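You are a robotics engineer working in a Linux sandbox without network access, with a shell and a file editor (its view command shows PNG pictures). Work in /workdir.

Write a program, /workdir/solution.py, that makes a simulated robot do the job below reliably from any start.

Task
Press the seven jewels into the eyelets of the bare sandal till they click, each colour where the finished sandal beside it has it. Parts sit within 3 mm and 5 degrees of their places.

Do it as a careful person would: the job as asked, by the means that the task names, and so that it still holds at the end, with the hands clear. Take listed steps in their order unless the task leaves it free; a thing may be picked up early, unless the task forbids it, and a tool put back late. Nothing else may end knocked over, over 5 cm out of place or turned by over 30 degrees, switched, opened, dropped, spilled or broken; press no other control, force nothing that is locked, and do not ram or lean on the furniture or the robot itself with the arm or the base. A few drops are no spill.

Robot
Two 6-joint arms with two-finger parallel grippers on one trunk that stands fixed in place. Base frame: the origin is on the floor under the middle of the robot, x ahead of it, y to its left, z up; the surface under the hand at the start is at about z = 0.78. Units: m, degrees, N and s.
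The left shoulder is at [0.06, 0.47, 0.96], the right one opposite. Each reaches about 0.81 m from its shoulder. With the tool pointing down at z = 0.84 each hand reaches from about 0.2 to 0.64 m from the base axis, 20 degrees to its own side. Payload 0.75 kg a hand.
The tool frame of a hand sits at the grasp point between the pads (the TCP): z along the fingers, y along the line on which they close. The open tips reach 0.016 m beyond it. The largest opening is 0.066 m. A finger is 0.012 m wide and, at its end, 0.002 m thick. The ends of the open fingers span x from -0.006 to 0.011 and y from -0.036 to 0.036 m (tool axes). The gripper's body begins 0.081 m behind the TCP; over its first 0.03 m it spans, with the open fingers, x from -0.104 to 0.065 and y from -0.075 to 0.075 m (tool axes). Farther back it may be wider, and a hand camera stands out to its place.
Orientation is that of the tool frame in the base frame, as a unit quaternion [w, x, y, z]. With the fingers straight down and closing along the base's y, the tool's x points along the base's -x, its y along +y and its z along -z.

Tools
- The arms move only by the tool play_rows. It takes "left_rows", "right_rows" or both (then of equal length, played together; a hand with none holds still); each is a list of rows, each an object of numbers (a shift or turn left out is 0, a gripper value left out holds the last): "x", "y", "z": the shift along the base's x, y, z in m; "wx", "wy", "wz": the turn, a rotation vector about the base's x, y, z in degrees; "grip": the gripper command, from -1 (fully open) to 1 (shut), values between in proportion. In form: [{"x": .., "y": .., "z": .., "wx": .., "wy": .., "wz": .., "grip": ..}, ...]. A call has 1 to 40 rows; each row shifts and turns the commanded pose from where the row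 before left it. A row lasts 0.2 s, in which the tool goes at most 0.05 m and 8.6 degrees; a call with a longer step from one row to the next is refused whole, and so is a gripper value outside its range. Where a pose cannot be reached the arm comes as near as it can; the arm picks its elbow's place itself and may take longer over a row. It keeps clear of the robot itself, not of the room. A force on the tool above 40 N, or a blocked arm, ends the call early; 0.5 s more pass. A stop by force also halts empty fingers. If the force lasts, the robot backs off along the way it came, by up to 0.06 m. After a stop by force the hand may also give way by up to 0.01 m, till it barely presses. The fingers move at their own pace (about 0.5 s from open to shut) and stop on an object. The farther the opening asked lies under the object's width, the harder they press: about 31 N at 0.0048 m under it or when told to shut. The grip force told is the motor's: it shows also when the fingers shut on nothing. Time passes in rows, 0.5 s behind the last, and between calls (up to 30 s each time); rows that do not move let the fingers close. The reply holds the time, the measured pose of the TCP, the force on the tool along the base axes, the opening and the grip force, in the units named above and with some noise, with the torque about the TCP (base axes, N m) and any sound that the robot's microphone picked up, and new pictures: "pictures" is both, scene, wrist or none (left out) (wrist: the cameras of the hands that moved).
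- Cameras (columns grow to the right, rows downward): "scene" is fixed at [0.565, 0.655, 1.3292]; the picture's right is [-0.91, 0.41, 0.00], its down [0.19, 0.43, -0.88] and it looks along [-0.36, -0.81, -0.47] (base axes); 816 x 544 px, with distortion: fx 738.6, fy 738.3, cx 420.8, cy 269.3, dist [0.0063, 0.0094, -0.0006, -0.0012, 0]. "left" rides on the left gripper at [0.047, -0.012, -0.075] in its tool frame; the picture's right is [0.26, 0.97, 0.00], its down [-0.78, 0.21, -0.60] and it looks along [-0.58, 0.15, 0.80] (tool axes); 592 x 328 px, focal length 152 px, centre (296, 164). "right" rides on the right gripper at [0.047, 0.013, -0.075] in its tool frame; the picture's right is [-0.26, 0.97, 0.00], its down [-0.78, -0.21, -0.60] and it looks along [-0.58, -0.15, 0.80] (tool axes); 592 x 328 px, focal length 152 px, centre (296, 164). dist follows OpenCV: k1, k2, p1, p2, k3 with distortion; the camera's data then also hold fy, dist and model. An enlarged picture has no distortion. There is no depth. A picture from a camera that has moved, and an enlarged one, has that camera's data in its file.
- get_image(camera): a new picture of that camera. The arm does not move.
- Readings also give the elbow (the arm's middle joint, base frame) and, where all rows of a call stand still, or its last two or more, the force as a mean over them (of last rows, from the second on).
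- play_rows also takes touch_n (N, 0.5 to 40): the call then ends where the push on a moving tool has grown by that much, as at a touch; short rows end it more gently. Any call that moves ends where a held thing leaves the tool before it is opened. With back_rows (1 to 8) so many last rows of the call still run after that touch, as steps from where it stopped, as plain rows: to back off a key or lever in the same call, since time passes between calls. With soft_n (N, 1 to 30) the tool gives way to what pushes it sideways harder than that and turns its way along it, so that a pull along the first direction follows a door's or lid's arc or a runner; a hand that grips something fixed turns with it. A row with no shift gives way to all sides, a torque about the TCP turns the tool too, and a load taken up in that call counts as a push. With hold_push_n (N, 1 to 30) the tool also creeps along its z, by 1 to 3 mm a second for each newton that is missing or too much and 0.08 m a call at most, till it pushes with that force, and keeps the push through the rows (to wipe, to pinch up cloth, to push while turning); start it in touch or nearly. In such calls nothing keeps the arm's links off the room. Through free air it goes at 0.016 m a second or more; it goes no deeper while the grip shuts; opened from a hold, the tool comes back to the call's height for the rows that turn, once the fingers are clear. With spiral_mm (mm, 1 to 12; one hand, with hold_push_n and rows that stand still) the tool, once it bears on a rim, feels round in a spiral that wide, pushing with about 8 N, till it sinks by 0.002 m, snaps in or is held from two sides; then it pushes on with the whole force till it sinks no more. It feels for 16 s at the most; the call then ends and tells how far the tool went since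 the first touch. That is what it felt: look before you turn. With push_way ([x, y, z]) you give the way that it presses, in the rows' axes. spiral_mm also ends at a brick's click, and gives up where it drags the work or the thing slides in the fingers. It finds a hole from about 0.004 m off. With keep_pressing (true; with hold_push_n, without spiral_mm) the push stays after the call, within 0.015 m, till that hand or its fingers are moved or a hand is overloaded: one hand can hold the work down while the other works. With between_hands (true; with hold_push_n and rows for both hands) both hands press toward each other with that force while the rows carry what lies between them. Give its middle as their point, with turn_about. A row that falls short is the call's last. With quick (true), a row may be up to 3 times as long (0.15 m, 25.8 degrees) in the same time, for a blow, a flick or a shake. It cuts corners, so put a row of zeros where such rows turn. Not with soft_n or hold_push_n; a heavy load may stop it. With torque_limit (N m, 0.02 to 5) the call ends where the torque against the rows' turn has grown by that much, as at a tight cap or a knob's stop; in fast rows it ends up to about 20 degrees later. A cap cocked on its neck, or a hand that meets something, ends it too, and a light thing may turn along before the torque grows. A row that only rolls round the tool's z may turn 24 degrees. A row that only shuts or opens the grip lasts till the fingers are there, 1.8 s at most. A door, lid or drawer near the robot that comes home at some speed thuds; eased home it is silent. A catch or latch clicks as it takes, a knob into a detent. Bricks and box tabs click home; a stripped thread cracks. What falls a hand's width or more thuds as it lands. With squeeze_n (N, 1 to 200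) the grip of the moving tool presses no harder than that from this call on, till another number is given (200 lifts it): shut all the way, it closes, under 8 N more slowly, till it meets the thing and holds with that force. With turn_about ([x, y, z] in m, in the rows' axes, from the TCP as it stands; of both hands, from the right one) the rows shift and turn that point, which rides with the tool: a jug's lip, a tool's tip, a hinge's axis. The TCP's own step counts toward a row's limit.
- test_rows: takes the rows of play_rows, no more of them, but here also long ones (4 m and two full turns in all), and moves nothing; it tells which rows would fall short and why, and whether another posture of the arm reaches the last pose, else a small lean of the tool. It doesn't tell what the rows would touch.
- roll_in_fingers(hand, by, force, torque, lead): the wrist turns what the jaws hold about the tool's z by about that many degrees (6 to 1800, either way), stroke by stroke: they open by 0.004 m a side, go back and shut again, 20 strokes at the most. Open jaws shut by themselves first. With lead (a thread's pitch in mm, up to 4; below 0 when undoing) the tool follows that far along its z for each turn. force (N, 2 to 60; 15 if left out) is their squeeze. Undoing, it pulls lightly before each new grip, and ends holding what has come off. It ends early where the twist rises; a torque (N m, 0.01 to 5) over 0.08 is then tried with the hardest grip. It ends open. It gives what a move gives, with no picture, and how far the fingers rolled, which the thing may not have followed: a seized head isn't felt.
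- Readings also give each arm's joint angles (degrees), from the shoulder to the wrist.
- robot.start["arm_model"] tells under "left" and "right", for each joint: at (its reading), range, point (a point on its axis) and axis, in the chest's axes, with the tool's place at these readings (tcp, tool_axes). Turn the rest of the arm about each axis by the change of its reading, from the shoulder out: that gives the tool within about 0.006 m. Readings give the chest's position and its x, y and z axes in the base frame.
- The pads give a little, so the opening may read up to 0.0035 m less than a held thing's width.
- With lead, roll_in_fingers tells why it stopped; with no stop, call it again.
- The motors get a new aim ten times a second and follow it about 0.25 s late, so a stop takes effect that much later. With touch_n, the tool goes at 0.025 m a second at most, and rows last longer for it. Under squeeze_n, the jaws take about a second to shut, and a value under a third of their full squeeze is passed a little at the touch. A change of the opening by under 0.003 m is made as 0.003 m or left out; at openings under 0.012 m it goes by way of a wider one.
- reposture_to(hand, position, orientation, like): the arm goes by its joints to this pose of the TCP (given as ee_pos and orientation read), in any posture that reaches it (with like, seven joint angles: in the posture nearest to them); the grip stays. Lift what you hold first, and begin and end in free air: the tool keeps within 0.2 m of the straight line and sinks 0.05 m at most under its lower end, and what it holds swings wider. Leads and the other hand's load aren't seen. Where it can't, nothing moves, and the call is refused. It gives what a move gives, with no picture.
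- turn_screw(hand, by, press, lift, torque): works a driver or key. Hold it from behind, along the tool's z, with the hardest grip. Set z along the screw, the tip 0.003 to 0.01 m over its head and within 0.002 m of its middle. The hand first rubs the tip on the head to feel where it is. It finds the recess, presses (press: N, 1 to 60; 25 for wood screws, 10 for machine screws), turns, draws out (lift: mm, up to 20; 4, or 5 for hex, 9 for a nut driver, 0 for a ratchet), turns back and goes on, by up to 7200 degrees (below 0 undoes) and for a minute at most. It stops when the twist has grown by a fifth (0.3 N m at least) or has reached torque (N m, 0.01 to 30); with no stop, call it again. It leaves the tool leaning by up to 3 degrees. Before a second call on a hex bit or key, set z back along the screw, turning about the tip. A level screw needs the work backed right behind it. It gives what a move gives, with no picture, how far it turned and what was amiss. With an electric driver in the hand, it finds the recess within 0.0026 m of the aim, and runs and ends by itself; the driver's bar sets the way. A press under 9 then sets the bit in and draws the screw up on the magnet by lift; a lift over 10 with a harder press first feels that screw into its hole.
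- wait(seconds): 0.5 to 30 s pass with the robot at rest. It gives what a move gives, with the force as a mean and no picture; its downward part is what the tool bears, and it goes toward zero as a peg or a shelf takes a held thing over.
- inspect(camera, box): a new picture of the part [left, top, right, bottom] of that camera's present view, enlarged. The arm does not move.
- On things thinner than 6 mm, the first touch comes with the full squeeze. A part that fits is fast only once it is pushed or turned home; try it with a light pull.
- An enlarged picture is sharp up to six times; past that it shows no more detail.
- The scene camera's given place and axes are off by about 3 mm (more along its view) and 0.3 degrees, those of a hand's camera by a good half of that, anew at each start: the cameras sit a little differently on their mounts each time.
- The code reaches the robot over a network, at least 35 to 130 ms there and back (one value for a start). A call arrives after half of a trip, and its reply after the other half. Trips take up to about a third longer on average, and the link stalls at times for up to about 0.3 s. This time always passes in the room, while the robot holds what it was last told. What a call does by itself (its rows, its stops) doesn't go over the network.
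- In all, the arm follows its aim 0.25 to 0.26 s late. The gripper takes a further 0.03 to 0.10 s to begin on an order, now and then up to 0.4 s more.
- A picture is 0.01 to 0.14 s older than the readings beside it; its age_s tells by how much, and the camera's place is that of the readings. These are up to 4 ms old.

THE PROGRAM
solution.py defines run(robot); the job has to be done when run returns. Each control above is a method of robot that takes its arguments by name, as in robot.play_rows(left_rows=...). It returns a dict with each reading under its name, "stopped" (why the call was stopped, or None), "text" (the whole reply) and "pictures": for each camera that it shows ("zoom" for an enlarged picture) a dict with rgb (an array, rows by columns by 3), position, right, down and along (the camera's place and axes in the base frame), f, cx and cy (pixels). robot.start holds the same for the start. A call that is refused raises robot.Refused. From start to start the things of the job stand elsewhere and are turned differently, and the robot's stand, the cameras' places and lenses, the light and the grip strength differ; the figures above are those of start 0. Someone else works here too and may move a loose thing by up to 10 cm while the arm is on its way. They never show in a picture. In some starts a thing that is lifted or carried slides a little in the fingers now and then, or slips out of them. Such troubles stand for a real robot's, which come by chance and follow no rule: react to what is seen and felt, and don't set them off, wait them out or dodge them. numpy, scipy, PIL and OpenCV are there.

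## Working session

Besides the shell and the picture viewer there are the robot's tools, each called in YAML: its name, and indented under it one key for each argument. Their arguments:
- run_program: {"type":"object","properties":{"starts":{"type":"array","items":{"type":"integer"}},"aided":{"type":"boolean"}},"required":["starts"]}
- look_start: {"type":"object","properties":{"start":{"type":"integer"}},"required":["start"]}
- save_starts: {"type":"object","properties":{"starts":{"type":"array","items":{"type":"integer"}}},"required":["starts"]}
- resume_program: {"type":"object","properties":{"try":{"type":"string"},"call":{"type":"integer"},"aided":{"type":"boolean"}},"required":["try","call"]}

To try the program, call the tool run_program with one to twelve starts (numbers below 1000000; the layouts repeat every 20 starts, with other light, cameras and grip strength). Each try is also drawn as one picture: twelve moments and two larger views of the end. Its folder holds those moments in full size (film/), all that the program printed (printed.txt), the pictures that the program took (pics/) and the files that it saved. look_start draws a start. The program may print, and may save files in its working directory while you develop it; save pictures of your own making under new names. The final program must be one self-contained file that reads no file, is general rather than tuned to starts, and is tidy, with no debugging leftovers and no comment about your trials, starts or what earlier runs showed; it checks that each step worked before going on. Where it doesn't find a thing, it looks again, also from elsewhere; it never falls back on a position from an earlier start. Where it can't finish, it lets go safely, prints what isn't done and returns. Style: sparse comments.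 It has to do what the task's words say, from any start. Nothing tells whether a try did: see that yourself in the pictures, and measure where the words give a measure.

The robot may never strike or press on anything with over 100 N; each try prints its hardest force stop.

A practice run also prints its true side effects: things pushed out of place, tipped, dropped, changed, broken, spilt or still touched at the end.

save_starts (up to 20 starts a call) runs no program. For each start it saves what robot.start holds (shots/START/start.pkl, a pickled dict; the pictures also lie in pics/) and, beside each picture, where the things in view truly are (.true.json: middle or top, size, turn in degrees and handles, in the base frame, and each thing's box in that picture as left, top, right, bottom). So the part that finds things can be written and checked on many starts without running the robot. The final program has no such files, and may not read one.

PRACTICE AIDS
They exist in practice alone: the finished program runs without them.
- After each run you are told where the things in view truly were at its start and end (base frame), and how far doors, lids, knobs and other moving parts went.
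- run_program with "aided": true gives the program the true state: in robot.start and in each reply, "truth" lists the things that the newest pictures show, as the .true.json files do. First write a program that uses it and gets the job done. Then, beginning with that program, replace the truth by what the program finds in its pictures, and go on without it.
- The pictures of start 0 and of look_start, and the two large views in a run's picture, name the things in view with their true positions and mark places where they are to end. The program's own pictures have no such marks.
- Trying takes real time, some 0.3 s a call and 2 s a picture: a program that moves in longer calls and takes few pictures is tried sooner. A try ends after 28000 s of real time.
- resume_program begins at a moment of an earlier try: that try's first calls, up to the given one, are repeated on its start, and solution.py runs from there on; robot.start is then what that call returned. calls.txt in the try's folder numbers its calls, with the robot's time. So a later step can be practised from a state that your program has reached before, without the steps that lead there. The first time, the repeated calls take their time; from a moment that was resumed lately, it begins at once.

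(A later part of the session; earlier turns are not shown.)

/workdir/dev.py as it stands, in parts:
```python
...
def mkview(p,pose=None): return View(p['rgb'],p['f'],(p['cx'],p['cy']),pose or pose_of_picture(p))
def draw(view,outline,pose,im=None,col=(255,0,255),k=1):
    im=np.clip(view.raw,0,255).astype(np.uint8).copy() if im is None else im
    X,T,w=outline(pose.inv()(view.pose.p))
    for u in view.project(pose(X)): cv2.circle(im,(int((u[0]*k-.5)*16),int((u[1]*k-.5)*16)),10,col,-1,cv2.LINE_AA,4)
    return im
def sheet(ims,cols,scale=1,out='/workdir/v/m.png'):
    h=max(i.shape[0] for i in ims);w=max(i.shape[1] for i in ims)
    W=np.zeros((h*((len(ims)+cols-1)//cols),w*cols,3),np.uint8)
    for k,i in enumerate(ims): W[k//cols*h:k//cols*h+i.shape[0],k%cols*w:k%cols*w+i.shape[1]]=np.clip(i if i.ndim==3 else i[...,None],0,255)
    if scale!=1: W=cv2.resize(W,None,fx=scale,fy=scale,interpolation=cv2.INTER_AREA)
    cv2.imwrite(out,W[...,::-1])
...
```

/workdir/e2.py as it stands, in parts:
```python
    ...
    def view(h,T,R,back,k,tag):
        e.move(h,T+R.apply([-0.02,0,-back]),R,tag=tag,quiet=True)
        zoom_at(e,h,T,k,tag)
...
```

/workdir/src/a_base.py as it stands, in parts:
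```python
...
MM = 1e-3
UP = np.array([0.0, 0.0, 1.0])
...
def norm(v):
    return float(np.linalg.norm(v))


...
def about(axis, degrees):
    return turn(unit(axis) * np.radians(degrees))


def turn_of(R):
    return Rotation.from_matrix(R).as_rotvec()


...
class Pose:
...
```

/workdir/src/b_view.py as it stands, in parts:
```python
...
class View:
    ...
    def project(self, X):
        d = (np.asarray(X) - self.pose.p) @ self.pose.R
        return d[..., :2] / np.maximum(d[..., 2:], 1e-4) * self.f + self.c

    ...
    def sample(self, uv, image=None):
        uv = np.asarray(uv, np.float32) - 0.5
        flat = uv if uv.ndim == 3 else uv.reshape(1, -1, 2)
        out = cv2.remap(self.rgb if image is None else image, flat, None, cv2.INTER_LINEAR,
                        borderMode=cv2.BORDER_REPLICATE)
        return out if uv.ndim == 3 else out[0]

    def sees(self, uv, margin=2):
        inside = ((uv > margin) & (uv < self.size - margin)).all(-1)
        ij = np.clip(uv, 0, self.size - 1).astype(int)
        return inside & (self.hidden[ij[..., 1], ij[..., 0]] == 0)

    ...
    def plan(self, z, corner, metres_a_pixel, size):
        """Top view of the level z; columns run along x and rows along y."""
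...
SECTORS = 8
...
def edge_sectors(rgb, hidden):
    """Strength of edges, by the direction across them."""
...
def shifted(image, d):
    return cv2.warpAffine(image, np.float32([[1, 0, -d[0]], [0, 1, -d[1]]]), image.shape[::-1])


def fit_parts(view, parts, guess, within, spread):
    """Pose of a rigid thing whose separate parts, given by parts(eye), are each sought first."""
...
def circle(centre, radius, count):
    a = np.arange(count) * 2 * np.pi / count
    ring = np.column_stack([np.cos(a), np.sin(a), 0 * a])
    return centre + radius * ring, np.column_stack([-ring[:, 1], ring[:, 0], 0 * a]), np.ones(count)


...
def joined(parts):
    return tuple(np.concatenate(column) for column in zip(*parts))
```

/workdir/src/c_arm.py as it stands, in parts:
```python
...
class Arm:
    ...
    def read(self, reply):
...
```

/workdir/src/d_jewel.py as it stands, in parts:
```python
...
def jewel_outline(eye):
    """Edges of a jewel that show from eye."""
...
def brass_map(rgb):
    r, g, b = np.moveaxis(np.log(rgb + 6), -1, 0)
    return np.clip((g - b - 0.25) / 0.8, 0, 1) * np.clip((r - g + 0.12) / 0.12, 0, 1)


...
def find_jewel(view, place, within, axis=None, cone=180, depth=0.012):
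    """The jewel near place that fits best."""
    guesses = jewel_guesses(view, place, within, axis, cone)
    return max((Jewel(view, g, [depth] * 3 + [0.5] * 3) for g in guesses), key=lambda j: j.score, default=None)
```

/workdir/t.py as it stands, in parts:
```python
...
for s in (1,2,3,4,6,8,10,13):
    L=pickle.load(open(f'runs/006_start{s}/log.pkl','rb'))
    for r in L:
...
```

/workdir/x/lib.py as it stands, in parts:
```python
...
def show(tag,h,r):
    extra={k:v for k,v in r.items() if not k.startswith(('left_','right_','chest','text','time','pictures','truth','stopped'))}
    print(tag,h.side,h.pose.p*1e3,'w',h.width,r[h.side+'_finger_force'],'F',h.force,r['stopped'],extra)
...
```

```bash
cd /workdir
cat > src/e_strap.py <<'E'


# ---------------------------------------------------------------- sandals

# A strap's frame lies in its middle eyelet, with y towards the toe and z along the eyelets.
EYELETS = MM * np.array([(0, 0, 0), (28, 0, -0.7), (-28, 0, -0.7), (15, 31, -2.3), (-15, 31, -2.3),
                         (15, -31, 2.5), (-15, -31, 2.5)])
RING = 5.6 * MM
SEAT = np.array([0, 0, 4.6 * MM])
STRAP_HEIGHT, INSOLE_HEIGHT = 0.069, 0.027
ALL_SET, NONE_SET = [True] * len(EYELETS), [False] * len(EYELETS)


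def strap_parts(filled, eye):
    """Outlines of a strap's seven places: a jewel where one is set, else the eyelet."""
    parts = []
    for spot, full in zip(EYELETS, filled):
        if full:
            X, T, w = jewel_outline(eye - spot - SEAT)
            head = X[:, 2] > -4.3 * MM
            parts.append((X[head] + spot + SEAT, T[head], 0.4 * w[head]))
        else:
            parts.append(circle(spot, RING, 36))
    return parts


def fit_strap(view, guess, filled, within, lean):
    return fit_parts(view, functools.partial(strap_parts, filled), guess, within, np.array([within] * 3 + [lean] * 3))


def peaks(score, apart, count):
    score, found = score.copy(), []
    for _ in range(count):
        _, best, _, at = cv2.minMaxLoc(score)
        found.append((best, at))
        cv2.circle(score, at, apart, -1e9, -1)
    return found


def strap_guesses(view, place, reach):
    """Rough poses of the patterns of seven light spots on a dark ground near place, the clearest first."""
    pixel = 1.5 * MM
    side = int(2 * reach / pixel)
    corner = place[:2] - reach
    rgb, hidden = view.plan(place[2], corner, pixel, (side, side))
    light = np.log(rgb.max(2) + 15)
    ground = cv2.morphologyEx(light, cv2.MORPH_OPEN, np.ones((17, 17)))
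    spots = np.where(hidden, 0.1, cv2.GaussianBlur(np.minimum(light - ground, 0.8), (0, 0), 2.2)).astype(np.float32)
    between = [(a + b) / 2 for a, b in itertools.combinations(EYELETS, 2) if 0.031 < norm(a - b) < 0.04]
    options = []
    for yaw, scale in itertools.product(range(0, 180, 6), (0.92, 1.0, 1.1)):
        R = about(UP, yaw)[:2] * scale / pixel
        on = np.array([shifted(spots, R @ spot) for spot in EYELETS])
        off = np.mean([shifted(spots, R @ spot) for spot in between], axis=0)
        options.append((on.mean(0) + on.min(0) - 2 * off, yaw, scale))
    scores = np.array([option[0] for option in options])
    guesses = []
    for score, (u, v) in peaks(scores.max(0), 30, 4):
        _, yaw, scale = options[scores[:, v, u].argmax()]
        spot = np.r_[corner + pixel * np.array([u + 0.5, v + 0.5]), place[2]]
        if score > 0.1:
            guesses.append(Pose(about(UP, yaw), view.pose.p + (spot - view.pose.p) / scale))
    return guesses


def toe_ahead(view, strap):
    """How clearly the insole runs on behind the strap rather than ahead of it."""
    patch = np.array([(x, y, INSOLE_HEIGHT - STRAP_HEIGHT) for x in (-0.012, 0, 0.012) for y in (0.11, 0.125, 0.14)])
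    warmth = []
    for sign in (-1, 1):
        uv = view.project(strap(patch * [1, sign, 1]))
        rgb = np.log(view.sample(uv)[view.sees(uv)] + 6)
        warmth.append(np.median(rgb[:, 0] - rgb[:, 2]) if len(rgb) > 2 else None)
    return 0.0 if None in warmth else float(warmth[0] - warmth[1])


def jewel_spots(view, place, reach, count):
    """Places near place that show a round brassy thing of a jewel's size."""
    side = int(2 * reach / MM)
    corner = place[:2] - reach
    rgb, hidden = view.plan(place[2], corner, MM, (side, side))
    rims = []
    for k, edges in enumerate(edge_sectors(rgb, hidden)):
        edges = cv2.GaussianBlur(cv2.dilate(edges, np.ones((3, 3))), (0, 0), 1.5)
        out = 8 * np.array([np.cos(k * np.pi / SECTORS), np.sin(k * np.pi / SECTORS)])
        rims += [shifted(edges, out), shifted(edges, -out)]
    brass = cv2.dilate(cv2.blur(brass_map(rgb), (5, 5)), np.ones((11, 11)))
    score = np.exp(np.log(np.array(rims) + 0.05).mean(0)) * np.minimum(brass, 0.8) * ~hidden
    return [np.r_[corner + MM * (np.array(at) + 0.5), place[2]] for best, at in peaks(score, 15, count) if best > 0.07]
E
cat > s1.py <<'E'
exec(open('dev.py').read())
import time
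ims=[]
for s in (1,2,3,4,6,8,10,13):
    L=pickle.load(open(f'runs/006_start{s}/log.pkl','rb'))
    Z=[r['pictures']['zoom'] for r in L if str(r.get('tag','')).startswith('survey') and 'zoom' in r['pictures']]
    v=mkview(Z[0]); t=time.time()
    G=strap_guesses(v,np.array([.42,.18,.852]),0.22); t1=time.time()-t
    im=None;out=[]
    for g in G:
        p,a=fit_strap(v,g,NONE_SET,0.01,0.07); q,b=fit_strap(v,g,ALL_SET,0.01,0.07)
        out.append((np.round(p.p*1e3),round(a,2),round(b,2),round(toe_ahead(v,p),2),round(np.degrees(turn_of(g.R))[2])))
        im=draw(v,lambda e:joined(strap_parts(NONE_SET if a>b else ALL_SET,e)),p if a>b else q,im)
    print(s,round(t1,1),out)
    v=mkview(Z[1]); t=time.time()
    S=jewel_spots(v,np.array([.42,-.13,.795]),0.22,14); t1=time.time()-t
    im=v.raw.copy();sc=[]
    for k,p in enumerate(S):
        J=find_jewel(v,p,0.007); sc.append(J.score); u=v.project(p)
        cv2.putText(im,'%d:%d'%(k,J.score*100),(int(u[0])+6,int(u[1])-6),0,0.4,(255,255,255) if J.score>.4 else (255,0,255),1); cv2.circle(im,(int(u[0]),int(u[1])),1,(255,0,255),-1)
    print('   ',round(t1,1),round(time.time()-t,1),np.array(sc)); ims.append(im[:,100:560])
sheet(ims,4,1)
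E
python3 s1.py
```

```text
1 0.5 [(array([334., 131., 842.]), 0.99, 0.3, -0.43, 174), (array([384., 158., 868.]), 0.38, 0.26, 0.0, 108), (array([455., 151., 838.]), 0.45, 0.4, 0.04, 174), (array([293.,  69., 879.]), 0.07, 0.13, 0.0, 90)]
    0.1 1.8 [ 0.78  0.71  0.2   0.16  0.15 -0.35  0.25 -0.56 -0.57  0.54]
2 0.5 [(array([439., 227., 850.]), 0.99, 0.44, -0.14, 6), (array([373., 204., 877.]), 0.38, 0.23, 0.0, 96), (array([337., 158., 875.]), 0.15, 0.15, 0.32, 90), (array([381., 295., 876.]), 0.18, 0.19, 0.08, 6)]
    0.1 3.0 [ 0.78  0.83  0.87  0.51  0.22 -0.41 -0.48  0.61 -0.49 -0.53  0.42  0.49 -0.46 -0.52]
3 0.6 [(array([314.,  80., 850.]), 0.99, 0.35, 0.47, 0), (array([373.,  98., 871.]), 0.36, 0.24, -0.2, 90), (array([318., 140., 850.]), 0.38, 0.26, -0.16, 174), (array([256.,  97., 838.]), 0.37, 0.2, 0.0, 84)]
    0.1 3.0 [ 0.89  0.72  0.75  0.73  0.84  0.18  0.22  0.11 -0.35 -0.41 -0.35 -0.43  0.46  0.34]
4 0.6 [(array([383., 221., 847.]), 0.99, 0.39, 0.53, 0), (array([295., 126., 829.]), 0.18, 0.2, 0.0, 84), (array([322., 202., 881.]), 0.3, 0.25, 0.0, 90), (array([384.,   5., 875.]), 0.37, 0.15, 0.0, 0)]
    0.1 3.1 [ 0.64  0.82  0.71  0.85  0.84  0.48 -0.52 -0.58 -0.6  -0.57  0.17  0.32  0.49 -0.28]
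6 0.6 [(array([365., 162., 852.]), 0.99, 0.42, 0.56, 0), (array([282., 131., 850.]), 0.18, 0.2, 0.0, 96), (array([411., 192., 865.]), 0.34, 0.28, 0.0, 108), (array([305., 179., 886.]), 0.3, 0.16, 0.0, 90)]
    0.1 3.0 [ 0.9   0.87  0.71  0.65  0.81  0.19 -0.49 -0.62 -0.57  0.35 -0.63  0.37 -0.61 -0.57]
8 0.5 [(array([341.,  78., 845.]), 0.99, 0.35, 0.49, 6), (array([336., 141., 848.]), 0.37, 0.2, 0.13, 0), (array([453., 151., 872.]), 0.36, 0.32, -0.1, 0), (array([386., 116., 873.]), 0.37, 0.23, 0.0, 126)]
    0.1 2.9 [ 0.88  0.78  0.63  0.66  0.75  0.16 -0.54 -0.56 -0.59 -0.68  0.3  -0.58 -0.67]
10 0.6 [(array([376., 165., 850.]), 0.99, 0.41, 0.51, 0), (array([315., 182., 876.]), 0.3, 0.18, 0.0, 90), (array([439., 179., 838.]), 0.36, 0.29, 0.0, 90), (array([290., 113., 821.]), 0.18, 0.19, 0.0, 84)]
    0.1 2.4 [ 0.76  0.74  0.7   0.78  0.2  -0.5  -0.58 -0.65 -0.58 -0.63 -0.63]
13 0.6 [(array([463., 133., 849.]), 0.55, 0.59, -0.1, 0), (array([336., 134., 845.]), 1.0, 0.33, 0.52, 0), (array([384., 165., 870.]), 0.37, 0.24, 0.0, 114), (array([336., 197., 843.]), 0.37, 0.28, 0.54, 0)]
    0.1 2.9 [ 0.85  0.92  0.58  0.78  0.75  0.35  0.42  0.15 -0.37 -0.33 -0.36  0.4   0.38 -0.44]
```

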